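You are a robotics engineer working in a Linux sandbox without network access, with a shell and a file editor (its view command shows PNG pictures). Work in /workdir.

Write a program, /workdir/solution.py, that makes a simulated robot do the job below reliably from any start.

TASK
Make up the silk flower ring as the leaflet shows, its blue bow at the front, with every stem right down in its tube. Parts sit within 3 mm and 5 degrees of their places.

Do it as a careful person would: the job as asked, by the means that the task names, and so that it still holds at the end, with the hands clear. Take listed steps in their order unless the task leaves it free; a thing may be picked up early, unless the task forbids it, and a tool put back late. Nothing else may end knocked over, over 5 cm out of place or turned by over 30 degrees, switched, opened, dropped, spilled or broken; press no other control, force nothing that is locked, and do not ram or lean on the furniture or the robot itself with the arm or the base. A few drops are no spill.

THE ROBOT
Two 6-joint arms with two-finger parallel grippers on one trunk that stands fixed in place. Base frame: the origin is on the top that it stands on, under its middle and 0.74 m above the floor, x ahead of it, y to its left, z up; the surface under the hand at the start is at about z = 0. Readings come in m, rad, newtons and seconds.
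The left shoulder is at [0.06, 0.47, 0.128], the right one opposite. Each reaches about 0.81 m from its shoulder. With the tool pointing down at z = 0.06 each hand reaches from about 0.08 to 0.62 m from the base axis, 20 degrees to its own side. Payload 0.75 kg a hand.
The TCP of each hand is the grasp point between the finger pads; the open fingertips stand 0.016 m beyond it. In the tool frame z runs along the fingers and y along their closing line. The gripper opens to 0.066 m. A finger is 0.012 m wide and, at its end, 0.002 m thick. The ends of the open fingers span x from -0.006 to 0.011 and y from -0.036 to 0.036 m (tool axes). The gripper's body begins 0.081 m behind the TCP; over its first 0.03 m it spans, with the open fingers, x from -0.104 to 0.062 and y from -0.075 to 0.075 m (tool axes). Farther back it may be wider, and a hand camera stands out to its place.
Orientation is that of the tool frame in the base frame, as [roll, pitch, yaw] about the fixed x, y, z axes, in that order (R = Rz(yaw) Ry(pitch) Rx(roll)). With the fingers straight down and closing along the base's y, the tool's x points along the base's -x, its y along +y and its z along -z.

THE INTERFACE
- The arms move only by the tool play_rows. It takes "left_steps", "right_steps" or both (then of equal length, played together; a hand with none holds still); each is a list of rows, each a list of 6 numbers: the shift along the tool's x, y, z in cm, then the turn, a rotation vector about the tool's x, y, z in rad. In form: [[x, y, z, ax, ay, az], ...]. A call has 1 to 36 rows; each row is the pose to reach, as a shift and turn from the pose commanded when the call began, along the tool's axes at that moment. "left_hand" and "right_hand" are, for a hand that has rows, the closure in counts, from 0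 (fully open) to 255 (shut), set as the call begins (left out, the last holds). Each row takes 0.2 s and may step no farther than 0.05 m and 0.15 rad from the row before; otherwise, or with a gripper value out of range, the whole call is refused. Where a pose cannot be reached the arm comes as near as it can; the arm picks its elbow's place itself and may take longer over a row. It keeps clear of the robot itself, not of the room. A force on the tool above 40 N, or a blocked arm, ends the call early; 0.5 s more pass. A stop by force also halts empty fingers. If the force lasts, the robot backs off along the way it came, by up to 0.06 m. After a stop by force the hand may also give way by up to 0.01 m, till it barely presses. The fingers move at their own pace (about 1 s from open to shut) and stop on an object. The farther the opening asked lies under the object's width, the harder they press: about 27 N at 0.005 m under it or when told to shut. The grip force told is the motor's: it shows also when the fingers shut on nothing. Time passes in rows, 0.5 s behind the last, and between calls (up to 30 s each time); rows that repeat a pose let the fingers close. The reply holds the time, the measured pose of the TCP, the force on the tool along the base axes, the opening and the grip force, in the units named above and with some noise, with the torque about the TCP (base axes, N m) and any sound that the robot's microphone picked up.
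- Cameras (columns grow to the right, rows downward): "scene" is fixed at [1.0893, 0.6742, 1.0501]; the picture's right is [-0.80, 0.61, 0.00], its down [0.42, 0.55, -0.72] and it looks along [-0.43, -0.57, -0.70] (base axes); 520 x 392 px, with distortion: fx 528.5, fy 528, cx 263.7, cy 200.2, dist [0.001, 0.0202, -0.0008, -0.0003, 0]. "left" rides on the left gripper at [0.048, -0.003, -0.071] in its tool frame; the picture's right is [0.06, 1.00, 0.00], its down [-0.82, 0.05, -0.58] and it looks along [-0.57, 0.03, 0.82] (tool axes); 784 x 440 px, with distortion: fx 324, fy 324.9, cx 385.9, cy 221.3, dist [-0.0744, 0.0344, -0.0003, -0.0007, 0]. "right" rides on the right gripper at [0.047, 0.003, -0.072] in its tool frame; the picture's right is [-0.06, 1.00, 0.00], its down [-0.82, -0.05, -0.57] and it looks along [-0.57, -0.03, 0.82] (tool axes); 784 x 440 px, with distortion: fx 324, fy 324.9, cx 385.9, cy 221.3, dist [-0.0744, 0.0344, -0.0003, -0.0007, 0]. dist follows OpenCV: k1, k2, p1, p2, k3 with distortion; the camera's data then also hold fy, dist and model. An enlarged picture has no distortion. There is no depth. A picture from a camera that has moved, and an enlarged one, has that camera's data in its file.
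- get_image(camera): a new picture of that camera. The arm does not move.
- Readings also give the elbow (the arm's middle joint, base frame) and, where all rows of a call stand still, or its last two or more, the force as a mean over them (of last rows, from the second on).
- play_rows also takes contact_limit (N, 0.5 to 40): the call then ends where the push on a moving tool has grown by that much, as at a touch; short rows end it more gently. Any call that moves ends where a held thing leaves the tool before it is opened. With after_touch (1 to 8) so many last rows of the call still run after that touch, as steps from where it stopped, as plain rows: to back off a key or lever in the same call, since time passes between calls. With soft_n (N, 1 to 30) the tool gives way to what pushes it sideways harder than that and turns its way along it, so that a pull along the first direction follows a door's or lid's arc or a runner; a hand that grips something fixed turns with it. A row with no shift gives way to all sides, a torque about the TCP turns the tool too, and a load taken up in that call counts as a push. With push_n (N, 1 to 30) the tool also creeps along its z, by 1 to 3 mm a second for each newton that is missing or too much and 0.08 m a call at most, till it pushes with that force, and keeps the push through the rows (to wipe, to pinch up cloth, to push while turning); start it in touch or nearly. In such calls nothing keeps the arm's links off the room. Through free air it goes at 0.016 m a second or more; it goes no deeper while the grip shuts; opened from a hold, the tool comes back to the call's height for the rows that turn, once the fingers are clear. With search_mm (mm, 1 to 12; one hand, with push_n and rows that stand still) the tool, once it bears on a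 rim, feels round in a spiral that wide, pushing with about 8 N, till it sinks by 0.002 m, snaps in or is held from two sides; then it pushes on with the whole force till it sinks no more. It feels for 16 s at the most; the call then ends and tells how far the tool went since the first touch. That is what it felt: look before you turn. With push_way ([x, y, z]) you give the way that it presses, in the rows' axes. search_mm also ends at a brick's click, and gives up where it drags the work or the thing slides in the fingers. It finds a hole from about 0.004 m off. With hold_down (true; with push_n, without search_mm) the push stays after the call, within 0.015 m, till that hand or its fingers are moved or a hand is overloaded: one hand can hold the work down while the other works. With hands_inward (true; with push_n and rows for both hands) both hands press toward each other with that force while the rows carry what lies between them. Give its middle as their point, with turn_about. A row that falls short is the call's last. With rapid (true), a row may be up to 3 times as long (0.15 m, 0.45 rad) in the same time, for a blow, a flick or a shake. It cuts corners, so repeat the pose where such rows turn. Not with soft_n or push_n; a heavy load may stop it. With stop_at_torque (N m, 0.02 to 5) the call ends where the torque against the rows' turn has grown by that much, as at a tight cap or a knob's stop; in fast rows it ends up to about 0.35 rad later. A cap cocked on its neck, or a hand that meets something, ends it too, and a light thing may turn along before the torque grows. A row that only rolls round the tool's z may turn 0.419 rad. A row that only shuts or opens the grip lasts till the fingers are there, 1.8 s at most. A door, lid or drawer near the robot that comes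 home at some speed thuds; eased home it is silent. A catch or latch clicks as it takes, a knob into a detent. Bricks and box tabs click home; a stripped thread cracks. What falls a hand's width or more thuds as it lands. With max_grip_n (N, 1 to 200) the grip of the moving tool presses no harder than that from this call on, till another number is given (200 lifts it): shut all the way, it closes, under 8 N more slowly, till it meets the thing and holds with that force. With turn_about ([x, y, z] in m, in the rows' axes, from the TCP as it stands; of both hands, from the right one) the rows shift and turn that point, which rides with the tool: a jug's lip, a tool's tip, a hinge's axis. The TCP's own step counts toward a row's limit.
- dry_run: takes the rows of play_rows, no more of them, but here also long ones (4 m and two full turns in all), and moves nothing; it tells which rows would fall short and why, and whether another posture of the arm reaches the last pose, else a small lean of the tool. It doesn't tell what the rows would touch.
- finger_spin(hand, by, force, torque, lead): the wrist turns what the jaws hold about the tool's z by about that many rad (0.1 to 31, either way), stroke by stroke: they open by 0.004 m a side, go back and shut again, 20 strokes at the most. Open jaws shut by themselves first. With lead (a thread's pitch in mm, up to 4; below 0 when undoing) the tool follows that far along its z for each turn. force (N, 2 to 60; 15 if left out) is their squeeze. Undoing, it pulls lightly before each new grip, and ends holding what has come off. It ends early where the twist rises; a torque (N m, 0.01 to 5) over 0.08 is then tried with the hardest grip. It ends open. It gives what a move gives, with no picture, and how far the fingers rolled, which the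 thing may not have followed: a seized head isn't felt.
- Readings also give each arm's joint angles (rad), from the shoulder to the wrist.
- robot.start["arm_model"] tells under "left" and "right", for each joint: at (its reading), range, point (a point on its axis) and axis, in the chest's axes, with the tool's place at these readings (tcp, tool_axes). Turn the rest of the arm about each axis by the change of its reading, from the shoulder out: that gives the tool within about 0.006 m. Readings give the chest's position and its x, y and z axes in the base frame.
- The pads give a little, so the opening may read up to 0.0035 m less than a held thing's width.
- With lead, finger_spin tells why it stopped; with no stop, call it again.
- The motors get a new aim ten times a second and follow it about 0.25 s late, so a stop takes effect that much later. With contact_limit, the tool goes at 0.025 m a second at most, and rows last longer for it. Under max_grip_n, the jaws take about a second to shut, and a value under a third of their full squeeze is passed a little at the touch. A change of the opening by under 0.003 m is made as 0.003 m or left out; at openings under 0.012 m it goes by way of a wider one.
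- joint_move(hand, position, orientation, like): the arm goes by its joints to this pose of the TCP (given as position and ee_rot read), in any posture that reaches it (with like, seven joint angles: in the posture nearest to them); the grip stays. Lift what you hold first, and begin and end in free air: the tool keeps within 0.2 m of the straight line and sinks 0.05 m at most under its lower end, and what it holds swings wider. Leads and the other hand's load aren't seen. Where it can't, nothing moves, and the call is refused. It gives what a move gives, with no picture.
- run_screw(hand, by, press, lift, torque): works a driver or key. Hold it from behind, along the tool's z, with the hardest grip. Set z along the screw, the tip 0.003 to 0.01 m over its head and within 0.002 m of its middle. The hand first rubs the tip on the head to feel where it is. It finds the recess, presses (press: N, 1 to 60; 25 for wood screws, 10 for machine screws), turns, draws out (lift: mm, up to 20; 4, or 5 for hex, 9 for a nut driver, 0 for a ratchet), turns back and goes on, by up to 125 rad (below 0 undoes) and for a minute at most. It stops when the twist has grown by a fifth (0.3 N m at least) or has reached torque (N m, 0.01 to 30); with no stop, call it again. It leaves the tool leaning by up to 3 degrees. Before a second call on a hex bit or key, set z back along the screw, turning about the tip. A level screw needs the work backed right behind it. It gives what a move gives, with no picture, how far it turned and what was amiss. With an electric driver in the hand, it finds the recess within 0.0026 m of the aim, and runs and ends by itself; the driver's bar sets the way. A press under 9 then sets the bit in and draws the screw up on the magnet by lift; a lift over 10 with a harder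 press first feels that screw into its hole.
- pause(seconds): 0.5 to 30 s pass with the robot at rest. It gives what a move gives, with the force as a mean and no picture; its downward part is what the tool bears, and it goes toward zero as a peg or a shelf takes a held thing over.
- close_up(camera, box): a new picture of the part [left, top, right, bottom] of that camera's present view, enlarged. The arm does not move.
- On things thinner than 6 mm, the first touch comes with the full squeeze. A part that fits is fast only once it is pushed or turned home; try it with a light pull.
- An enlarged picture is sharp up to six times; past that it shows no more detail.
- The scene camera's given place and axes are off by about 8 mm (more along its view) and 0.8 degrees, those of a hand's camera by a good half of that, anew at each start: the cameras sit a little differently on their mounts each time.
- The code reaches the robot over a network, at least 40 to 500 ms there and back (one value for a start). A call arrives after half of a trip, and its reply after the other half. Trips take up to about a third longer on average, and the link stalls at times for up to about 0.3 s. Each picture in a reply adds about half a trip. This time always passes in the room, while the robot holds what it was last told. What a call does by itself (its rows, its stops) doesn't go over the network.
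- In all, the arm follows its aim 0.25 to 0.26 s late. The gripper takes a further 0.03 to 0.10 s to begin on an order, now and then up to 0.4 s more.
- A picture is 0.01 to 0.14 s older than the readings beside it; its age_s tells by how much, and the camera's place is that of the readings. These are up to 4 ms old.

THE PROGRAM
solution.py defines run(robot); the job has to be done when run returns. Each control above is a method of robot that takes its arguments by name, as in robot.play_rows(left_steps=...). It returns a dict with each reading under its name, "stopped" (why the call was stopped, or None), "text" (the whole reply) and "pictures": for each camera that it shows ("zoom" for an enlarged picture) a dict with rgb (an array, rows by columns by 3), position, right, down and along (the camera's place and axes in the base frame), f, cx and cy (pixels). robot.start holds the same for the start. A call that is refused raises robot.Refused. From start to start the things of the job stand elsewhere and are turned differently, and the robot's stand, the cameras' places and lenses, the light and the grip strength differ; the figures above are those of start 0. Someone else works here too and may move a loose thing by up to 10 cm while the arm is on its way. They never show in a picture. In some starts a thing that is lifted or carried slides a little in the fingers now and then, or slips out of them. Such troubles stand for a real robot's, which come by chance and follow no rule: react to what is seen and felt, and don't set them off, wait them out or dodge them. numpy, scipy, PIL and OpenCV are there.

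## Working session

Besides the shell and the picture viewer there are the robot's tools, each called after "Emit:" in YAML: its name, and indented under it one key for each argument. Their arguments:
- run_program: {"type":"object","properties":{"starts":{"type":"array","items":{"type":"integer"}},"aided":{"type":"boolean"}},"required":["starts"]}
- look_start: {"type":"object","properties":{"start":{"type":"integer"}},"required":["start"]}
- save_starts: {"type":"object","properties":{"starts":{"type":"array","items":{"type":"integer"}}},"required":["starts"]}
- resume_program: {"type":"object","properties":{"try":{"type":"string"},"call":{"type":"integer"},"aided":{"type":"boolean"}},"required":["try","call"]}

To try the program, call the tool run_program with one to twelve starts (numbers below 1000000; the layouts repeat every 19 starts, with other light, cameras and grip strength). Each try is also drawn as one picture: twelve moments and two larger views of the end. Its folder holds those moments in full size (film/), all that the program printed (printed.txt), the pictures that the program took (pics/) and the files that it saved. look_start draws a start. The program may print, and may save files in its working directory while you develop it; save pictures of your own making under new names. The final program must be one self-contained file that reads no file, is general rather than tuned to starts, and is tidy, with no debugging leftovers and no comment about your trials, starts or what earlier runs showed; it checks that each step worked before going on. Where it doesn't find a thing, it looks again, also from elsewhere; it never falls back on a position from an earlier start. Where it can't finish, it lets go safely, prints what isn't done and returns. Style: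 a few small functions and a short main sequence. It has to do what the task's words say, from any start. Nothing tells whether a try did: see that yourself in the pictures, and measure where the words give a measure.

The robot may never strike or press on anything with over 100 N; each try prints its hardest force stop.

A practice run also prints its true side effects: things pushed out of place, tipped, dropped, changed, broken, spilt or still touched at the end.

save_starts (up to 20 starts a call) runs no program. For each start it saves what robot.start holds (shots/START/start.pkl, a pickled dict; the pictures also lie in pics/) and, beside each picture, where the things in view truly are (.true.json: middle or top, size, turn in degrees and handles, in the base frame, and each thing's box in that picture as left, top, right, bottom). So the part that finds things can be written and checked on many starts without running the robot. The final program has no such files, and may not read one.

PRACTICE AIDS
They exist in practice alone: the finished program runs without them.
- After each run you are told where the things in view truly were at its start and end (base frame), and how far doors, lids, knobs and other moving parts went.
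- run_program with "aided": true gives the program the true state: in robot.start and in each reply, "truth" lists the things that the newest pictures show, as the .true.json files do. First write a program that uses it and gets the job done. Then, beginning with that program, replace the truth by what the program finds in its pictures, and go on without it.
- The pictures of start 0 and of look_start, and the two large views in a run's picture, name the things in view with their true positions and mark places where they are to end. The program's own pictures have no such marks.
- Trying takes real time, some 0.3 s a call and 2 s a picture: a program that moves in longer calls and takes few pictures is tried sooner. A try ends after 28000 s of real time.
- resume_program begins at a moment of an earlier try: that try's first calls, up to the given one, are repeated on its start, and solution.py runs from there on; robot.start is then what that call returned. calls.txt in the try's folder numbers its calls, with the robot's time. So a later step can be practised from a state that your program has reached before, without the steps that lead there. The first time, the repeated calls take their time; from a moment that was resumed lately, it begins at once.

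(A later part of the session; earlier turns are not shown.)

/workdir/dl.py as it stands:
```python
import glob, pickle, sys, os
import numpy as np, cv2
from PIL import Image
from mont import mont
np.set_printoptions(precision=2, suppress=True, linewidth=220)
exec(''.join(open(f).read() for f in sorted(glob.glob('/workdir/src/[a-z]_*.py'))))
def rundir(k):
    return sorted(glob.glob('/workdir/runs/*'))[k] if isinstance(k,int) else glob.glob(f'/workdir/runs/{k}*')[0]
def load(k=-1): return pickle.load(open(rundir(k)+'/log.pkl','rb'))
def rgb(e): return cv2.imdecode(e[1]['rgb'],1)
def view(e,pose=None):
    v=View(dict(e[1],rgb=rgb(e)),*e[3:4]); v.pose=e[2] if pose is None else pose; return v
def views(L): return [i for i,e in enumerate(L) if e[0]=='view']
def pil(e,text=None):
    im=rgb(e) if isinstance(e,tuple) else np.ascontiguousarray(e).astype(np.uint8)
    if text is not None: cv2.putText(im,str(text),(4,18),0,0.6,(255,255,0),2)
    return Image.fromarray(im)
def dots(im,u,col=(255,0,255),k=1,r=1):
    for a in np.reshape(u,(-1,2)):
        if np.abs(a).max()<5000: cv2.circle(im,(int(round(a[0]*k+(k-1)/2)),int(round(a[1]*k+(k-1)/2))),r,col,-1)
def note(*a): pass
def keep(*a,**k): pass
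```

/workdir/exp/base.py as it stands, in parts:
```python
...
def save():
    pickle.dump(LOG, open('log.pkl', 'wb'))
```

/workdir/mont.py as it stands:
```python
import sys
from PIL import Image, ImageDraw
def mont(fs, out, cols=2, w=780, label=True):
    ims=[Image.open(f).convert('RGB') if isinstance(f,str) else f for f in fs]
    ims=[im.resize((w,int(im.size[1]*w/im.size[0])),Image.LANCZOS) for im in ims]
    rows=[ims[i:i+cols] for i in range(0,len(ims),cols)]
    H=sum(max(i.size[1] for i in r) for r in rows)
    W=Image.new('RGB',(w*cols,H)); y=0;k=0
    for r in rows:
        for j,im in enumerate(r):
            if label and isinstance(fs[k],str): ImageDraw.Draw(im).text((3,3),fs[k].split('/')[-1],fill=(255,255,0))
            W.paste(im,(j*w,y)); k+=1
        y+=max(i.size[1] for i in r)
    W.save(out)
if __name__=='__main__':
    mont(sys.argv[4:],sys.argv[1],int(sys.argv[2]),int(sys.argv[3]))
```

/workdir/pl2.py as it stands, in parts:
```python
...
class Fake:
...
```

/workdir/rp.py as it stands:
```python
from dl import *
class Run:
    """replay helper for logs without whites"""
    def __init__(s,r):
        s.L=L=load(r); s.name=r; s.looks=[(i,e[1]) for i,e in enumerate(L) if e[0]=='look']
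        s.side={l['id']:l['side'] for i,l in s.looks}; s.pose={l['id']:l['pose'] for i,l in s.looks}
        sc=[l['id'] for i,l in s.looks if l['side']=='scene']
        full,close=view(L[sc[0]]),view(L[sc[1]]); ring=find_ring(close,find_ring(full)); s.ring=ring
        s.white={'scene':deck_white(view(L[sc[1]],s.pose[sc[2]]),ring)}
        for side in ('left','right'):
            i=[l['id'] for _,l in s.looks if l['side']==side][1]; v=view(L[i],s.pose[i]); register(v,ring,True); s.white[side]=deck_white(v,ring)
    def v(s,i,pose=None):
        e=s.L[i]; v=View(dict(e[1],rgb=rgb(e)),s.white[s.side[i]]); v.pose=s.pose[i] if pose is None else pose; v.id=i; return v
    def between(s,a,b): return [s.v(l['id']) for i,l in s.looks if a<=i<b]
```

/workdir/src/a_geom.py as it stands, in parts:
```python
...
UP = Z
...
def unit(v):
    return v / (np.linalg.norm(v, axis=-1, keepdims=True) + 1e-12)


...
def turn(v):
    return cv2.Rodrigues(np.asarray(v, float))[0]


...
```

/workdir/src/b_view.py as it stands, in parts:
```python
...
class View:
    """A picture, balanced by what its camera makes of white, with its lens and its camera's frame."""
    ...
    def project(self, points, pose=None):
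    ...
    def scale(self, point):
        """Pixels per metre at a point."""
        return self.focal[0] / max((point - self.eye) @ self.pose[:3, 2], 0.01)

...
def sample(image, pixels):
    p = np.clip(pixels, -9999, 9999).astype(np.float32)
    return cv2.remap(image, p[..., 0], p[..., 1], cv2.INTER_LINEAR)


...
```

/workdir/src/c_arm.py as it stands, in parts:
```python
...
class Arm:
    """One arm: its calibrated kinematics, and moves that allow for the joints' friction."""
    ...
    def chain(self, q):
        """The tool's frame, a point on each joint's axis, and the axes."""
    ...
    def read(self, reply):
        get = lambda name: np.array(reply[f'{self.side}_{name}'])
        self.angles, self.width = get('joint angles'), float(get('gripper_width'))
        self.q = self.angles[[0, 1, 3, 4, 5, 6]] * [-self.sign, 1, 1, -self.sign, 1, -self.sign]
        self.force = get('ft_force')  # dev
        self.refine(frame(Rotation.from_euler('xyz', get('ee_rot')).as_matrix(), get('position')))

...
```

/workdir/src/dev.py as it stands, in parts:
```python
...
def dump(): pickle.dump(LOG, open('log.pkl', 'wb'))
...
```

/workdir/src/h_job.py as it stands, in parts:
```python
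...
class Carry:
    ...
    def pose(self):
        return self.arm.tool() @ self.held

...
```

```bash
cd /workdir && cat tl.py; cat > t23.py <<'E'
from dl import *
L=load(sys.argv[1]); a,b=int(sys.argv[2]),int(sys.argv[3])
ims=[]
for i in range(a,b):
    e=L[i]
    if e[0]=='view': ims.append(cv2.resize(np.array(pil(e,i)),(520,292)))
    if e[0]=='call' and e[2]=='play_rows':
        s='left' if 'left_steps' in e[3] else 'right'; r=e[4]; o='right' if s=='left' else 'left'
        print(i,s,len(e[3][s+'_steps']),np.array(e[3][s+'_steps'][-1]),np.array(r[s+'_position'])*1000,np.array(r[s+'_ft_force']),np.array(r[s+'_joint angles']),r['stopped'], '' if len(sys.argv)<5 else r['text'][:300])
while len(ims)%3: ims.append(ims[0]*0)
Image.fromarray(np.vstack([np.hstack(ims[i:i+3]) for i in range(0,len(ims),3)])).save('v/m.png')
E
python3 t23.py 016_start10003 974 1010; python3 - <<'E'
import sys; sys.path.insert(0,'/workdir')
from dl import *
L=load('016_start10003')
for i in (995,996,997,998): print(L[i][4]['text'][:900] if L[i][0]=='call' else '')
E
```

```text
from dl import *
def timeline(r):
    L=load(r); last={}; job=''
    for i,e in enumerate(L):
        if e[0]=='call' and e[4].get('truth'):
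            T=e[4]['truth']
            if last and len(T)==len(last.get('T',[])) and [t['name'] for t in T]==[t['name'] for t in last['T']]:
                pass
            yield i,e[1],T
if __name__=='__main__':
  for r in sys.argv[1:]:
    prev=None; print(r)
    for i,n,T in timeline(r):
        cur=[(t['name'].replace('silk ','')[:5],np.array(t['centre']),t) for t in T]
        low=[(k,c,t) for k,c,t in cur if (c[2]<0.056 and t['tilt']<8) or k=='flowe' or k not in('daisy','rose ','anemo','berry','eucal')]
        if prev is None: prev=[(k,c) for k,c,t in low]; continue
        ch=[]
        for k,c,t in low:
            same=[(np.linalg.norm((c-p)[:2]),j) for j,(kk,p) in enumerate(prev) if kk==k]
            d,j=min(same,default=(1,None))
            if d>0.004:
                ch.append(f'{k}{(c*1000).round()}'+(f'd{d*1000:.0f}' if d<0.07 else ''))
                if d<0.03: prev[j]=(k,c)
                else: prev.append((k,c))
        if ch: print('  ',i,n,*ch)
974 left 13 [ 1.02 -9.02  8.91 -0.28 -0.44 -0.64] [322.  320.8 186.2] [5.2 0.8 1.8] [ 0.17 -0.47  0.    2.33  0.69  0.94 -1.17] None 
975 right 36 [-8.03 -4.21 19.06  1.17 -0.28  1.86] [ 415.2 -273.1  125.9] [-0.4 -0.2  2.5] [ 0.86  0.08  0.    2.06 -1.    0.98  1.84] None 
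980 right 9 [-0.49  0.4   5.9  -0.   -0.01  0.01] [ 457.  -290.7   84.8] [-4.3 -4.   1. ] [ 0.74  0.21  0.    2.04 -1.12  0.85  1.92] None 
981 right 5 [-0.67  0.09 -0.56 -0.01 -0.01  0.01] [ 458.5 -289.7   86.4] [ 1.2  1.6 -3.8] [ 0.74  0.21  0.    2.04 -1.12  0.85  1.91] None 
982 right 7 [0. 0. 0. 0. 0. 0.] [ 458.3 -289.5   86.9] [ 2.4  2.3 -0.5] [ 0.74  0.21  0.    2.04 -1.11  0.85  1.91] None 
983 right 8 [-2.35  0.24 -2.52 -0.01  0.01 -0.01] [ 456.7 -287.8  118. ] [ 1.3  0.3 -4.3] [ 0.74  0.15  0.    2.   -1.03  0.9   1.78] None 
987 right 19 [  3.98  33.99 -16.23  -0.7   -0.09  -1.05] [456.3  81.8 212. ] [ -8.  -13.   -3.7] [ 1.05  0.81  0.    0.56 -0.4   1.08  0.15] None 
995 right 11 [ 3.36  1.05  4.48 -0.01  0.05 -0.02] [464.5  83.6 185.4] [ 2.6  5.2 -2.8] [ 1.04  0.87  0.    0.52 -0.38  1.1   0.12] stopped in row 4 (right hand): the arm was blocked; the commanded pose is now the measured one 
996 right 20 [ 23.93 -23.94 -16.28   0.7    0.03   1.06] [ 459.  -293.2  231.7] [ 6.3  4.6 -0.5] [ 0.73 -0.02  0.    1.83 -0.9   1.06  1.5 ] None 
997 right 7 [ 7.41  0.03  6.2   0.02 -0.   -0.01] [ 460.9 -291.7  143.7] [-0.5 -0.1  3.1] [ 0.74  0.1   0.    1.99 -1.07  0.92  1.8 ] None 
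998 right 5 [ 0.15  0.11  0.02 -0.   -0.   -0.01] [ 461.2 -290.5  142.1] [-0.1  0.5  1.5] [ 0.74  0.1   0.    2.   -1.07  0.91  1.8 ] None 
999 right 5 [-0.06  0.18 -0.06 -0.   -0.    0.01] [ 460.  -289.8  141.5] [-2.5 -3.2  0.8] [ 0.74  0.1   0.    2.   -1.07  0.91  1.8 ] None 
1000 right 5 [ 0.11  0.04  0.    0.   -0.   -0.01] [ 459.7 -288.7  140. ] [-1.5 -1.9  0.9] [ 0.75  0.11  0.    2.   -1.07  0.91  1.79] None 
1001 right 15 [ 3.31 -0.03  2.62  0.01 -0.   -0.  ] [ 463.1 -286.9  107.3] [-3.5 -2.4  9.4] [ 0.75  0.18  0.    2.04 -1.19  0.87  1.95] None 
1002 right 4 [0. 0. 0. 0. 0. 0.] [ 462.  -286.6  101.4] [0.4 0.5 2.2] [ 0.75  0.19  0.    2.04 -1.18  0.87  1.96] None 
1003 right 8 [-1.47  0.   -6.9  -0.04 -0.01  0.05] [ 421.4 -269.7  148.2] [ 4.7  4.6 -2.4] [ 0.87  0.04  0.    2.06 -1.07  0.98  1.9 ] None 
1004 left 16 [ -3.99   2.48 -14.38  -0.32   0.63  -0.74] [315.  390.9 320.1] [-3.5  1.4 -5.2] [ 0.29 -0.27  0.    1.55  0.01  1.85  0.06] None 
1005 right 20 [-10.68 -14.09 -17.12  -0.33   0.87  -0.64] [ 298.6 -387.6  327.2] [ 0.7  0.3 -2.1] [ 0.27 -0.32  0.    1.57  0.09  1.87 -0.01] None 
t: 988.3
left_position: [0.3207, 0.3209, 0.1855]
left_ee_rot: [-3.077, 0.703, 2.151]
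left_ft_force: [1.3, 0.5, -0.2]
left_wrist_torque: [0.07, 0.16, -0.1]
left_gripper_width: 0.066
left_gripper_force: 0.0
left_joint angles: [0.169, -0.475, 0.0, 2.33, 0.695, 0.939, -1.169]
left_elbow: [-0.0231, 0.484, 0.4219]
right_position: [0.4645, 0.0836, 0.1854]
right_ee_rot: [-2.758, 0.667, -2.033]
right_ft_force: [2.6, 5.2, -2.8]
right_wrist_torque: [0.16, -0.01, 0.07]
right_gripper_width: 0.0278
right_gripper_force: 8.2
right_joint angles: [1.037, 0.871, 0.0, 0.515, -0.38, 1.1, 0.119]
right_elbow: [0.196, -0.24, 0.2762]
right joints allow a turn about the tool's z of: [2.793, -3.142]
the right upper arm leant on something, up to 39 N
chest position: [-0.0001, -0.0, 0.1279]
chest axes: [[1.0, 0.0, 0.0], [0.0, 1.0, 0.0], [0.0, 0.0, 1.0]]
hardest press of base, trunk or arm so far: 36 N
stops so far: 
t: 993.1
left_position: [0.3207, 0.3208, 0.1854]
left_ee_rot: [-3.077, 0.703, 2.151]
left_ft_force: [1.3, 0.4, 0.8]
left_mean force: [1.08, 0.18, 0.43]
left_wrist_torque: [0.05, 0.11, -0.08]
left_gripper_width: 0.066
left_gripper_force: 0.1
left_joint angles: [0.169, -0.475, 0.0, 2.332, 0.695, 0.939, -1.169]
left_elbow: [-0.0231, 0.484, 0.4219]
right_position: [0.459, -0.2932, 0.2317]
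right_ee_rot: [3.075, 0.871, 2.695]
right_ft_force: [6.3, 4.6, -0.5]
right_mean force: [5.2, 4.56, 0.38]
right_wrist_torque: [0.18, 0.0, 0.11]
right_gripper_width: 0.0278
right_gripper_force: 7.8
right_joint angles: [0.735, -0.023, 0.0, 1.827, -0.895, 1.058, 1.499]
right_elbow: [0.0991, -0.435, 0.429]
right joints allow a turn about the tool's z of: [1.571, -4.538]
chest position: [-0.0001, -0.0, 0.1279]
chest axes: [[1.0, 0.0, 0.0], [0.0, 1.0, 0.0], [0.0, 0.0, 1.0]]
hardest press of base, trunk or arm so f
t: 995.2
left_position: [0.3205, 0.3208, 0.1854]
left_ee_rot: [-3.077, 0.703, 2.151]
left_ft_force: [1.5, 0.9, 1.0]
left_mean force: [0.8, -0.01, 0.55]
left_wrist_torque: [0.05, 0.1, -0.07]
left_gripper_width: 0.066
left_gripper_force: 0.0
left_joint angles: [0.169, -0.475, 0.0, 2.332, 0.695, 0.939, -1.169]
left_elbow: [-0.0231, 0.484, 0.4219]
right_position: [0.4609, -0.2917, 0.1437]
right_ee_rot: [3.08, 0.88, 2.683]
right_ft_force: [-0.5, -0.1, 3.1]
right_mean force: [-0.21, 0.81, 2.89]
right_wrist_torque: [-0.05, 0.07, -0.11]
right_gripper_width: 0.0278
right_gripper_force: 7.7
right_joint angles: [0.74, 0.101, 0.0, 1.993, -1.066, 0.916, 1.805]
right_elbow: [0.1259, -0.41, 0.4211]
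right joints allow a turn about the tool's z of: [1.222, -4.887]
chest position: [-0.0001, -0.0, 0.1279]
chest axes: [[1.0, 0.0, 0.0], [0.0, 1.0, 0.0], [0.0, 0.0, 1.0]]
hardest press of base, trunk or arm so
t: 997.0
left_position: [0.3205, 0.3208, 0.1853]
left_ee_rot: [-3.077, 0.705, 2.151]
left_ft_force: [0.7, -0.1, -0.2]
left_mean force: [1.44, 0.3, 0.51]
left_wrist_torque: [0.04, 0.1, -0.09]
left_gripper_width: 0.066
left_gripper_force: 0.1
left_joint angles: [0.169, -0.475, 0.0, 2.332, 0.695, 0.939, -1.169]
left_elbow: [-0.0231, 0.484, 0.4219]
right_position: [0.4612, -0.2905, 0.1421]
right_ee_rot: [3.089, 0.88, 2.704]
right_ft_force: [-0.1, 0.5, 1.5]
right_mean force: [0.05, 0.52, 2.21]
right_wrist_torque: [0.01, 0.06, -0.11]
right_gripper_width: 0.0278
right_gripper_force: 8.2
right_joint angles: [0.74, 0.101, 0.0, 1.997, -1.07, 0.906, 1.798]
right_elbow: [0.126, -0.41, 0.4201]
right joints allow a turn about the tool's z of: [1.222, -4.712]
chest position: [-0.0001, -0.0, 0.1279]
chest axes: [[1.0, 0.0, 0.0], [0.0, 1.0, 0.0], [0.0, 0.0, 1.0]]
hardest press of base, trunk or arm so fa
```

View /workdir/v/m.png

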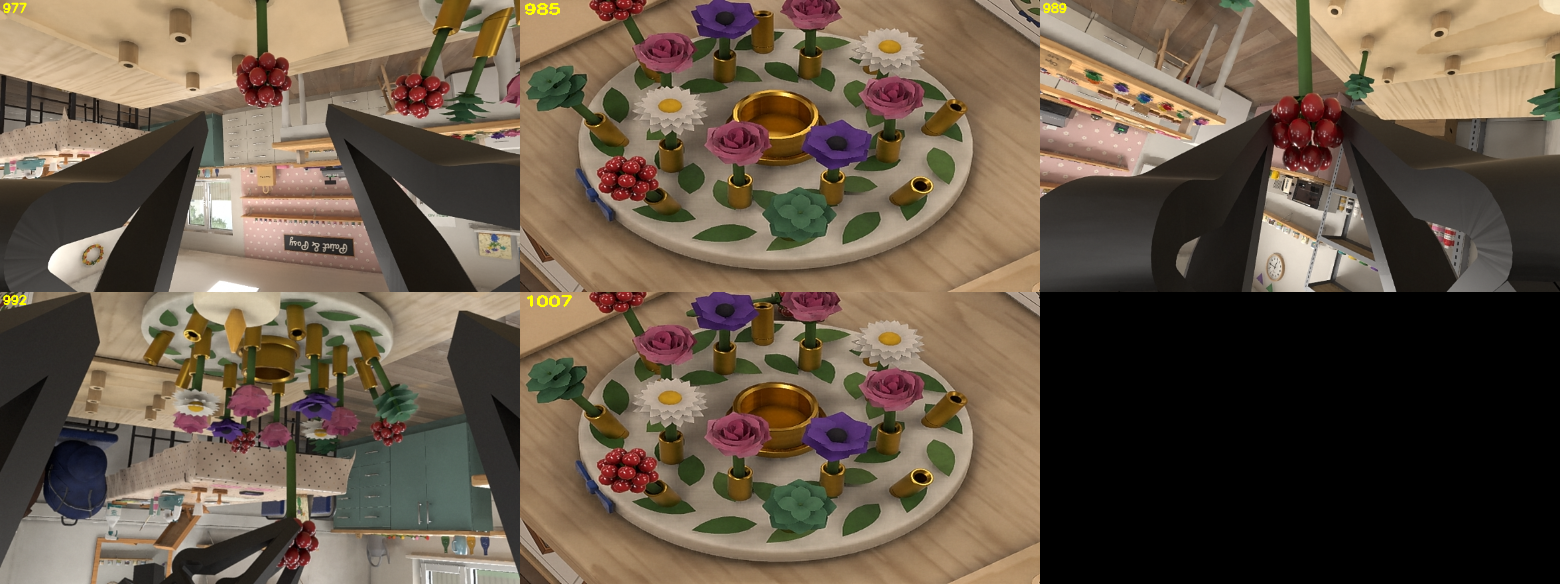

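```bash
cd /workdir && cat > lean.py <<'E'
from dl import *
import re
for d in sorted(glob.glob('/workdir/runs/*')):
    if d.split('/')[-1][:3]<sys.argv[1] or not os.path.exists(d+'/log.pkl'): continue
    L=pickle.load(open(d+'/log.pkl','rb')); kinds={}; hard=''
    for i,e in enumerate(L):
        if e[0]=='call':
            for l in e[4].get('text','').split('\n'):
                if re.match(r'(t:|left_|right_|chest|stops so|(left|right) joints allow)',l) or not l.strip(): continue
                if l.startswith('hardest'): hard=l; continue
                k=re.sub(r'[-\d.]+','#',l)[:70]; kinds.setdefault(k,[]).append((i,l,e[4]))
    print(d.split('/')[-1],hard[-8:])
    for k,v in kinds.items():
        print('     ',len(v),k)
        if 'leant' in k or 'touch' in k:
            for i,l,r in v[:6]:
                s='left' if 'left' in l else 'right'; print('          ',i,l[-12:],r[s+'_elbow'],r[s+'_position'])
E
python3 lean.py 014 | cut -c1-150
```

```text
014_start1008 
      263 taken
      130 # times; it has an f, cx and cy of its own
014_start2012 
      129 taken
      110 # times; it has an f, cx and cy of its own
014_start3010 
      115 taken
      100 # times; it has an f, cx and cy of its own
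014_start4002 
      181 taken
      182 # times; it has an f, cx and cy of its own
      1 stopped in row # (left hand): the held thing left the tool; the comman
014_start5004 
      188 taken
      122 # times; it has an f, cx and cy of its own
014_start6005 
      134 taken
      110 # times; it has an f, cx and cy of its own
015_start1008 
      133 taken
      115 # times; it has an f, cx and cy of its own
015_start4002 
      119 taken
      97 # times; it has an f, cx and cy of its own
015_start5004 
      127 taken
      107 # times; it has an f, cx and cy of its own
015_start7013 ar: 32 N
      130 taken
      110 # times; it has an f, cx and cy of its own
      1 the right upper arm leant on something, up to # N
           798 , up to 32 N [0.1573, -0.2371, 0.301] [0.3762, 0.0831, 0.1462]
015_start8015 
      126 taken
      104 # times; it has an f, cx and cy of its own
015_start9017 
      124 taken
      102 # times; it has an f, cx and cy of its own
016_start10001 
      146 taken
      110 # times; it has an f, cx and cy of its own
016_start10002 
      191 taken
      57 # times; it has an f, cx and cy of its own
016_start10003 ar: 36 N
      383 taken
      141 # times; it has an f, cx and cy of its own
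      1 heard: thud
      1 the right upper arm leant on something, up to # N
           995 , up to 39 N [0.196, -0.24, 0.2762] [0.4645, 0.0836, 0.1854]
      1 stopped in row # (right hand): the arm was blocked; the commanded pose
016_start10004 
      190 taken
      56 # times; it has an f, cx and cy of its own
016_start10005 
      321 taken
      110 # times; it has an f, cx and cy of its own
016_start10006 
      190 taken
      56 # times; it has an f, cx and cy of its own
```

```bash
cd /workdir && cat > t24.py <<'E'
from dl import *
import json
ims=[]
for k in range(19):
    s=pickle.load(open(f'shots/{k}/start.pkl','rb')); v=View(s['pictures']['scene'])
    im=np.ascontiguousarray(s['pictures']['scene']['rgb']).copy()
    c=v.project(np.array([0.22,-0.03,0.14])); w=int(v.scale(np.array([0.22,-0.03,0.14]))*0.36)
    k2=160/w; M=np.float32([[k2,0,160-c[0]*k2],[0,k2,130-c[1]*k2]])
    a=cv2.warpAffine(im,M,(320,260),flags=cv2.INTER_CUBIC)
    for P,col in (([[0.16,-0.24,0.3]],(255,0,0)),([[0.196,-0.24,0.276]],(0,255,0))): dots(a,(v.project(np.array(P))-c)*k2+[160,130],col,r=3)
    ims.append(np.array(pil(a,k)))
ims.append(ims[0]*0)
Image.fromarray(np.vstack([np.hstack(ims[i:i+5]) for i in range(0,20,5)])).save('v/m.png')
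E
python3 t24.py
```

```text
(no output)
```

View /workdir/v/m.png

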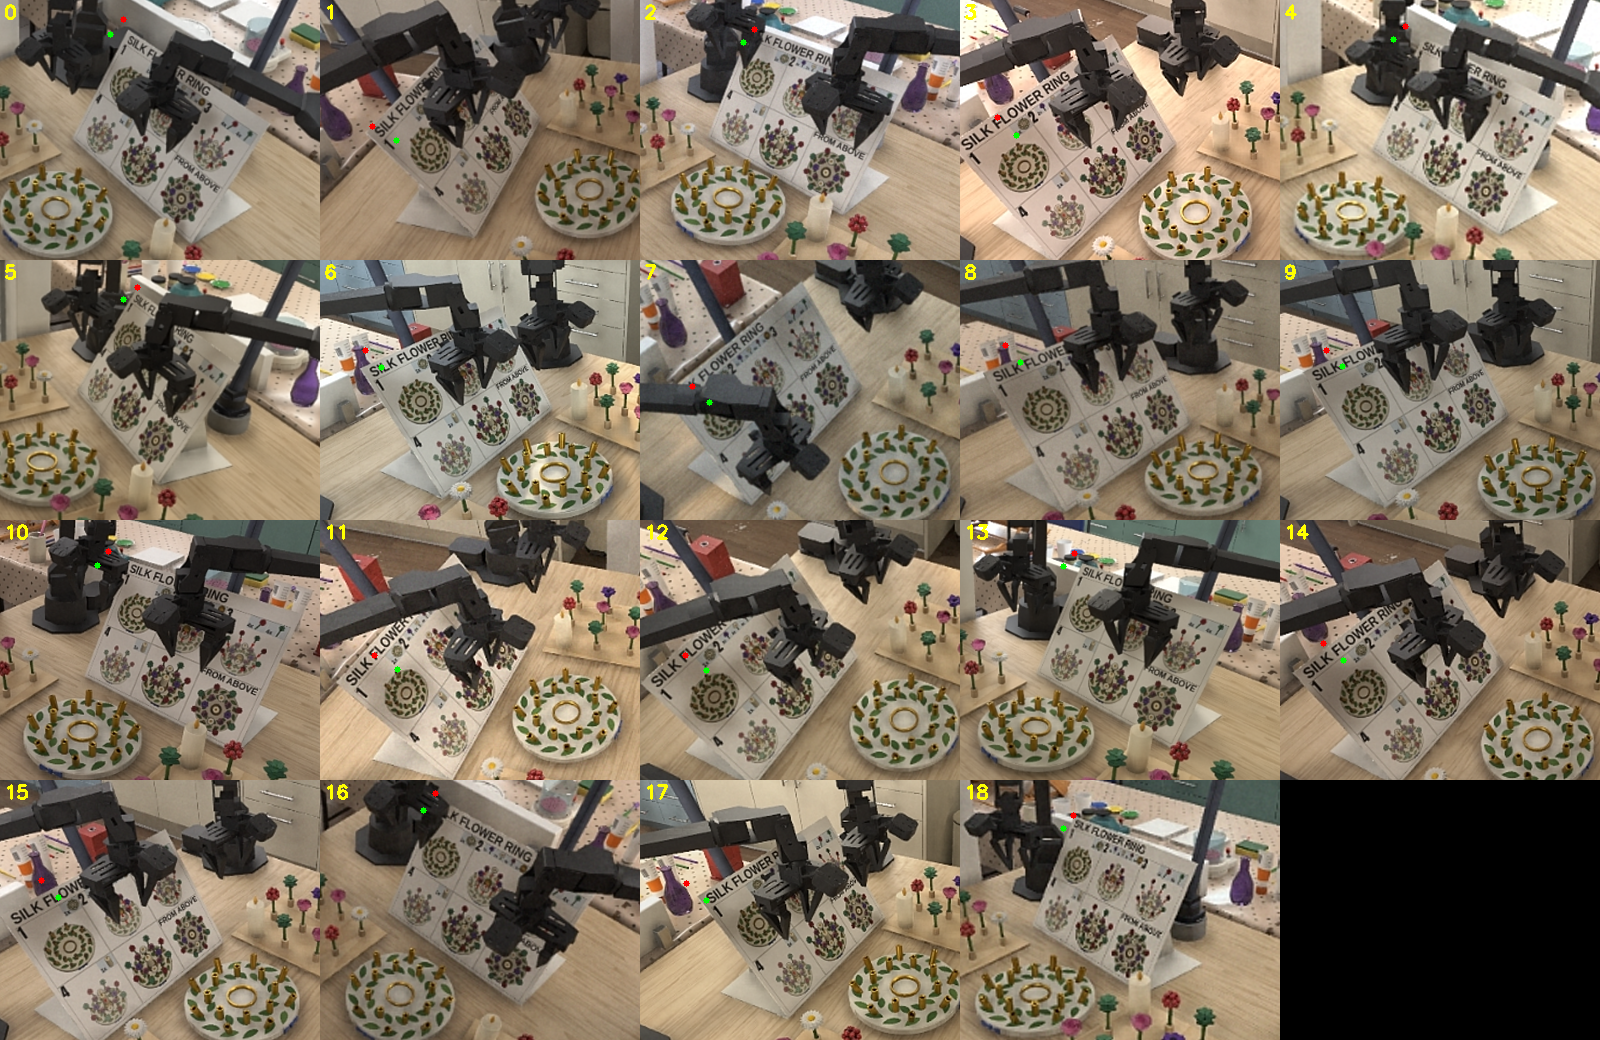

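```bash
cd /workdir && cat > t25.py <<'E'
from rp import *
R=Run('015_start7013')
sc=[l['id'] for i,l in R.looks if l['side']=='scene']
v=R.v(sc[0],R.pose[sc[2]]); print(v.eye,R.ring[:3,3])
a=np.clip(v.rgb,0,255).astype(np.uint8); a=cv2.resize(a,None,fx=3,fy=3,interpolation=cv2.INTER_CUBIC)
Image.fromarray(a).save('v/m.png')
ims=[]
for i,l in R.looks[:30]:
    if l['side']!='scene':
        w=R.v(l['id']); ims.append(cv2.resize(np.array(pil(np.clip(w.rgb,0,255),l['id'])),(392,220)))
Image.fromarray(np.vstack([np.hstack(ims[i:i+4]) for i in range(0,16,4)])).save('v/n.png')
E
python3 t25.py
```

```text
[1.07 0.51 1.19] [ 0.46 -0.06  0.  ]
```

View /workdir/v/m.png

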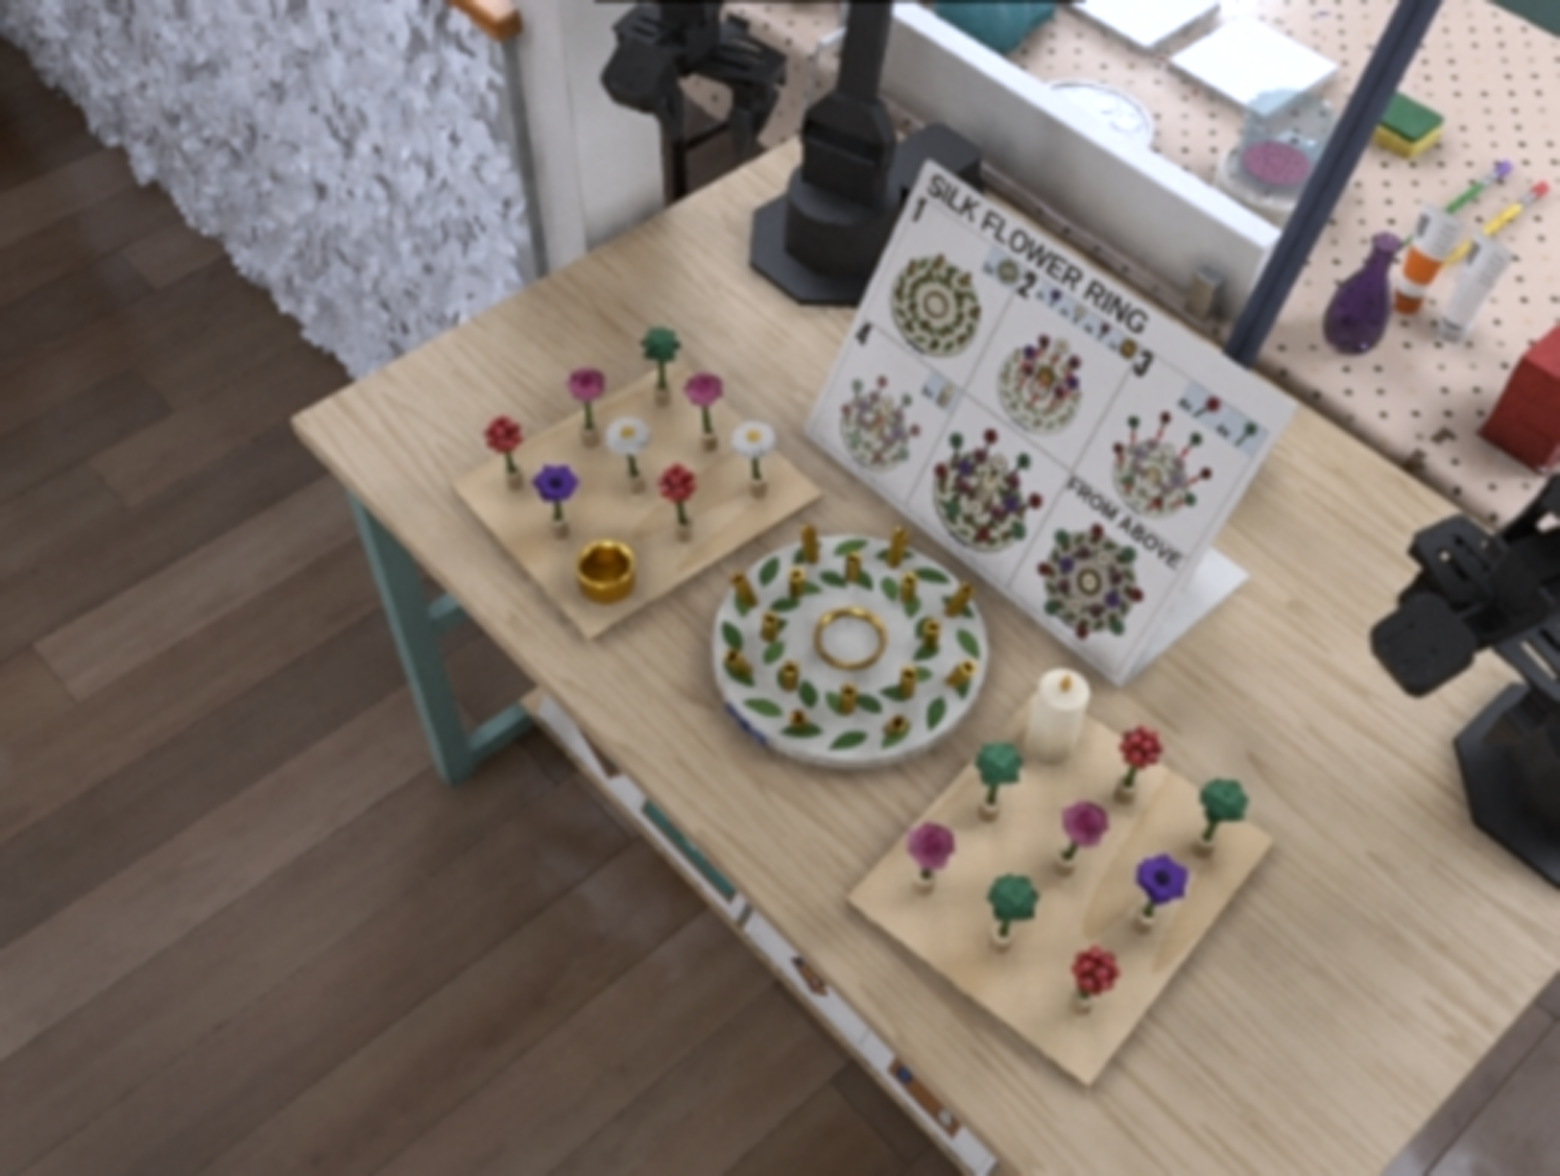

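```bash
cd /workdir && cat > t26.py <<'E'
from dl import *
import json
from scipy.optimize import minimize
def scene(r):
    L=load(r); looks=[e[1] for e in L if e[0]=='look' and e[1]['side']=='scene']
    v=view(L[looks[0]['id']],looks[2]['pose']); ring=[e[1]['ring'] for e in L if e[0]=='setup'][0]
    tr=[t for e in L if e[0]=='call' and e[4].get('truth') for t in e[4]['truth'] if 'base' in t['name']][0]
    return v,ring,tr
v,ring,tr=scene('015_start7013')
px=(np.array([(925,160),(1297,403),(1118,686),(805,432)])-1)/3
def corners(x):
    cx,cy,yaw,w,h,tilt=x[:6]; R=turn(UP*yaw); up=R@np.array([-np.sin(tilt),0,np.cos(tilt)]); s=R@Y*w/2; c=np.array([cx,cy,0.002])
    return np.array([c-s+up*h,c+s+up*h,c+s,c-s])
r=least_squares(lambda x:(v.project(corners(x))-px).ravel(),[0.28,-0.05,0,0.4,0.3,0.5]); x0=r.x; print(x0*1000,r.fun,corners(x0)*1000,ring[:3,3]*1000,tr['centre'])
g=np.stack(np.meshgrid(np.linspace(0.01,0.99,100),np.linspace(0.01,0.99,76)),-1)
def tex(v,x):
    c=corners(x); P=c[0]+g[...,:1]*(c[1]-c[0])+g[...,1:]*(c[3]-c[0])
    t=sample(v.gray,v.project(P)); t=t-t.mean(); return t/np.linalg.norm(t)
def prep(v,s): v.gray=cv2.GaussianBlur(v.rgb.mean(2),(0,0),s)-cv2.GaussianBlur(v.rgb.mean(2),(0,0),10)
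prep(v,1.5); ref=tex(v,x0)
for d in sorted(glob.glob('runs/01[56]*')):
    w,ring,tr=scene(d.split('/')[1]); prep(w,1.5)
    f=lambda y:-(tex(w,np.r_[y,x0[3:]])*ref).sum()
    best=min(((f([a,b,c]),a,b,c) for a in np.arange(0.22,0.34,0.012) for b in np.arange(-0.12,0.04,0.008) for c in np.radians([-8,-4,0,4,8])))
    r=minimize(f,best[1:],method='Nelder-Mead',options=dict(xatol=1e-4,fatol=1e-4))
    c=corners(np.r_[r.x,x0[3:]]); off=np.r_[np.array(tr['centre'][:2])-ring[:2,3],0]
    print(d[-10:],round(-r.fun,2),'ring',tr['centre'][:2],'off',off[:2]*1000,'leaflet',(r.x[:2]+off[:2])*1000,np.degrees(r.x[2]).round(1),'TR',(c[0]+off)*1000,'TL',(c[1]+off)*1000)
E
python3 t26.py
```

```text
[308.68 -80.48  11.59 417.42 301.07 510.93] [ 0.38 -0.3  -0.42  0.19  0.43 -0.1  -0.38  0.21] [[ 163.9  -290.88  264.62]
 [ 159.06  126.51  264.62]
 [ 306.26  128.21    2.  ]
 [ 311.1  -289.17    2.  ]] [464. -60.   0.] [0.441, -0.057, 0.027]
_start1008 0.62 ring [0.467, -0.048] off [  1. -18.] leaflet [257.19  -3.91] 0.0 TR [ 110.06 -212.68  264.62] TL [109.89 204.74 264.62]
_start4002 0.8 ring [0.479, -0.04] off [ -5. -26.] leaflet [261.19 -98.97] -4.1 TR [  99.59 -296.75  264.62] TL [129.1  119.62 264.62]
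_start5004 0.9 ring [0.49, -0.035] off [-0.  3.] leaflet [265.47 -64.99] 2.9 TR [ 128.87 -280.8   264.62] TL [108.   136.1  264.62]
_start7013 0.99 ring [0.441, -0.057] off [-23.   3.] leaflet [285.4  -78.43] 0.0 TR [ 138.22 -287.16  264.62] TL [138.15 130.25 264.62]
_start8015 0.9 ring [0.449, -0.062] off [-9. -2.] leaflet [267.95 -71.33] 0.0 TR [ 120.78 -280.07  264.62] TL [120.68 137.35 264.62]
_start9017 0.84 ring [0.447, -0.062] off [ 25. -16.] leaflet [265.32 -76.45] 0.0 TR [ 118.18 -285.21  264.62] TL [118.03 132.2  264.62]
start10001 0.9 ring [0.49, -0.035] off [18.  3.] leaflet [264.63 -65.13] 2.8 TR [ 127.71 -280.73  264.62] TL [107.46 136.19 264.62]
start10002 0.68 ring [0.457, -0.033] off [11. 13.] leaflet [292.26 -66.88] 2.3 TR [ 153.53 -281.32  264.62] TL [136.8  135.76 264.62]
start10003 0.99 ring [0.5, -0.05] off [-4.  2.] leaflet [282.88 -68.97] 0.0 TR [ 135.69 -277.7   264.62] TL [135.63 139.72 264.62]
start10004 0.97 ring [0.457, -0.05] off [1. 4.] leaflet [272.67  -1.94] 0.0 TR [ 125.56 -210.73  264.62] TL [125.34 206.69 264.62]
start10005 0.9 ring [0.447, -0.062] off [ 19. -10.] leaflet [267.07 -83.81] 0.0 TR [ 119.91 -292.55  264.62] TL [119.8  124.86 264.62]
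start10006 0.98 ring [0.479, -0.04] off [ 3. -2.] leaflet [ 266.62 -112.99] -1.6 TR [ 113.78 -317.61  264.62] TL [125.14  99.65 264.62]
```

```bash
cd /workdir && cat >> t26.py <<'E'
    LEAF=globals().setdefault('LEAF',{}); LEAF[d.split('/')[1]]=c+off
pickle.dump(LEAF,open('leaf.pkl','wb'))
E
python3 t26.py >/dev/null; cat > t27.py <<'E'
from dl import *
from pl2 import Fake
import re
LEAF=pickle.load(open('leaf.pkl','rb'))
A={s:Arm(Fake(0),s) for s in ('left','right')}
def links(arm,q):
    T,at,ax=arm.chain(q); sh,el,wr=at[0],at[2],at[4]
    kn=sh+turn(Z*q[0])@turn(Y*q[1])@(Z*0.3)
    return [np.linspace(sh,kn,30),np.linspace(kn,el,5),np.linspace(el,wr,30),np.linspace(wr,T[:3,3]-T[:3,2]*0.08,10)]
def dist(P,c):
    u=unit(c[1]-c[0]); w=unit(c[3]-c[0]); d=P-c[0]
    a=np.clip(d@u,0,np.linalg.norm(c[1]-c[0])); b=np.clip(d@w,0,np.linalg.norm(c[3]-c[0]))
    return np.linalg.norm(d-a[:,None]*u-b[:,None]*w,axis=1).min()
ENV=np.array([[0.155,-0.32,0.265],[0.155,0.22,0.265],[0.30,0.22,0],[0.30,-0.32,0]])
for r,c in LEAF.items():
    L=load(r); jobs=[(int(m[1]),m[2]+m[3][0].upper()) for m in re.finditer(r'\[(\d+)\] JOB \d+ (\d+) .* (left|right) ',open(f'runs/{r}/notes.txt').read())]
    res={}
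    for i,e in enumerate(L):
        if e[0]=='call' and e[2]=='play_rows':
            s='left' if 'left_steps' in e[3] else 'right'; arm=A[s]; arm.read(e[4]); job=([j for k,j in jobs if k<=i] or ['setup'])[-1]
            key=job+('' if job[-1]==s[0].upper() else '/'+s[0]); l=links(arm,arm.q)
            d=[dist(p,c) for p in l]; res.setdefault(key,[]).append((min(d),'UEFW'[np.argmin(d)],min(dist(p,ENV) for p in l)))
    print(r[-10:],*[f'{k}:{min(v)[0]*1000:.0f}{min(v)[1]}({min(x[2] for x in v)*1000:.0f})' for k,v in res.items() if min(v)[0]<0.085 or min(x[2] for x in v)<0.055])
E
python3 t27.py
```

```text
_start1008 16R:142E(39) 0R:147E(40)
_start4002 16R:84U(38) 13L:93F(26)
_start5004 0R:95U(50) 7R:100U(54)
_start7013 0R:83U(48) 10R:39E(33) 11L:83W(70) 13R:74F(63) 12L:32F(18)
_start8015 0R:101U(52)
_start9017
start10001 16R:99U(52) 0R:98F(53) 7R:101U(54)
start10002 16R:64U(32) 0R:84U(50) 5L:108F(53)
start10003 5L:66F(44) 10R:43U(11) 13R:64E(53)
start10004 16R:145E(54) 0R:153E(54) 5L:64E(35)
start10005 15R:42U(1)
start10006 16R:61U(39) 0R:76U(56) 7R:85U(68)
```

```bash
cd /workdir && python3 t23.py 016_start10003 1320 1345; echo; python3 t23.py 016_start10003 1160 1183 
```

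```text
1322 right 10 [ 3.84 -2.52  7.   -0.03  0.02  0.01] [ 420.7 -179.3  150. ] [ 0.7 -0.6  3.2] [0.64 0.04 0.   1.92 0.17 0.59 0.46] None 
1330 right 8 [-0.08 -0.51  0.85 -0.01 -0.    0.01] [ 424.5 -179.3  140.4] [ 0.2 -0.2  3.4] [0.62 0.06 0.   1.93 0.23 0.55 0.41] None 
1331 right 9 [ 0.29  0.39  0.03 -0.    0.   -0.01] [ 422.8 -177.4  140.1] [-0.2 -1.2  0.8] [0.63 0.06 0.   1.93 0.22 0.55 0.42] None 
1332 right 8 [0. 0. 0. 0. 0. 0.] [ 422.4 -177.6  138.9] [-1.  -0.2  0.5] [0.63 0.06 0.   1.93 0.22 0.55 0.41] None 
1333 right 9 [0. 0. 0. 0. 0. 0.] [ 421.8 -178.2  138.1] [-1.4 -1.7  0.8] [0.63 0.06 0.   1.93 0.21 0.56 0.43] None 
1334 right 9 [ 0.43 -0.28  1.81  0.    0.    0.  ] [ 424.7 -170.7  122.6] [-3.3 -1.2  1.4] [0.64 0.1  0.   1.94 0.22 0.5  0.42] None 
1342 right 8 [-1.37  0.31 -3.87 -0.01 -0.01  0.  ] [ 419.9 -184.5  147.2] [ 2.3  1.4 -3.9] [0.62 0.03 0.   1.93 0.22 0.59 0.41] None 
1343 left 10 [-4.03 -0.34 -7.55 -0.02  0.18  0.  ] [289.4 225.9 340.2] [-2.1  3.  -4.8] [ 0.75 -0.26  0.    1.51  0.1   1.54 -0.2 ] None 

1161 right 10 [ 3.36  0.72  1.87  0.02 -0.01  0.01] [460.2  79.6 146.5] [ 7.2 13.5  0. ] [ 1.03  0.74  0.    0.93 -0.48  0.76  0.27] None 
1169 right 9 [ 1.    0.09  0.59 -0.01 -0.    0.01] [461.1  75.5 135.9] [ 7.5 12.8 -0.4] [ 1.03  0.72  0.    0.99 -0.5   0.7   0.3 ] None 
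1170 right 6 [ 2.3   2.03  2.22 -0.02  0.05 -0.03] [458.1  77.2 121.3] [-2.3 -5.2  2.1] [ 1.03  0.74  0.    0.99 -0.49  0.7   0.29] None 
1171 right 6 [-2.76 -2.11 -2.63  0.01 -0.06  0.04] [461.2  76.7 137.4] [ 2.3  5.2 -4.1] [ 1.03  0.72  0.    0.98 -0.48  0.7   0.3 ] None 
1172 right 6 [ 3.05  2.9   2.22 -0.02  0.06 -0.06] [446.3  86.1 118.9] [0.2 1.  2.6] [ 1.05  0.74  0.    1.   -0.5   0.69  0.3 ] None 
1173 right 9 [-0.53 -2.94 -0.98  0.02 -0.04  0.04] [452.6  78.  118.4] [ 4.6 13.3 -1. ] [ 1.04  0.72  0.    1.05 -0.52  0.65  0.34] None 
1181 right 9 [-1.    1.08  0.24 -0.01  0.04 -0.01] [458.7  82.1 136.1] [-5.1 -9.7 -1.2] [ 1.03  0.75  0.    0.93 -0.47  0.75  0.27] None 
1182 left 7 [-5.33 -0.09  4.69 -0.    0.04  0.01] [353.  261.4 181.2] [-3.7  2.2 -0.8] [ 0.4  -0.29  0.    2.17  0.57  0.81 -0.93] None 
```

```bash
cd /workdir && cat > nr.py <<'E'
import sys,glob,re,numpy as np
for d in sorted(glob.glob('/workdir/runs/*')):
    if d.split('/')[-1][:3]<sys.argv[1]: continue
    out=[]
    for l in open(d+'/notes.txt'):
        if 'JOB' in l: w=l.split(); job=w[3]+('L' if ' left ' in l else 'R')+re.search(r'(left|right) (\d+)',l)[2]
        if ' near ' in l:
            v=np.array(re.search(r'near \[(.*)\]',l)[1].split(),float)
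            if np.hypot(*v[:2])>1.5: out.append(f'{l.split()[0]}{job}:{v[0]:.1f},{v[1]:.1f},{v[2]:.0f}')
    print(d[-10:],*out)
E
python3 nr.py 014
```

```text
_start1008
_start2012 [640]15R50:-1.9,-1.9,-1
_start3010
_start4002 [740]10L15:0.8,-1.5,6
_start5004
_start6005 [446]2L25:-0.2,-1.8,9 [479]2L25:-0.6,2.1,1
_start1008 [223]7R20:1.8,-0.2,7 [457]3L20:1.5,-1.5,9 [508]2L30:0.5,-1.7,7 [857]11L20:2.7,1.7,9
_start4002 [364]1L30:1.4,-0.7,7
_start5004 [603]15R50:1.2,-1.0,-2
_start7013 [595]15R30:1.0,-2.2,3 [628]15R30:1.4,0.8,7 [661]15R30:2.3,-0.5,7
_start8015
_start9017
start10001 [288]7R20:1.5,-0.6,12 [1020]11L15:-1.2,-1.4,3
start10002 [433]6R20:-1.6,1.5,6
start10003 [660]8L65:-0.1,-1.8,7 [709]15R40:2.1,0.3,6 [1173]10R60:-0.1,17.4,1 [1206]10R60:-1.0,14.1,6 [1334]13R15:-1.8,8.2,9 [1367]13R15:-2.2,6.5,6 [1400]13R15:-2.6,5.0,5 [1437]13R15:-0.9,1.3,5
start10004
start10005
start10006
```

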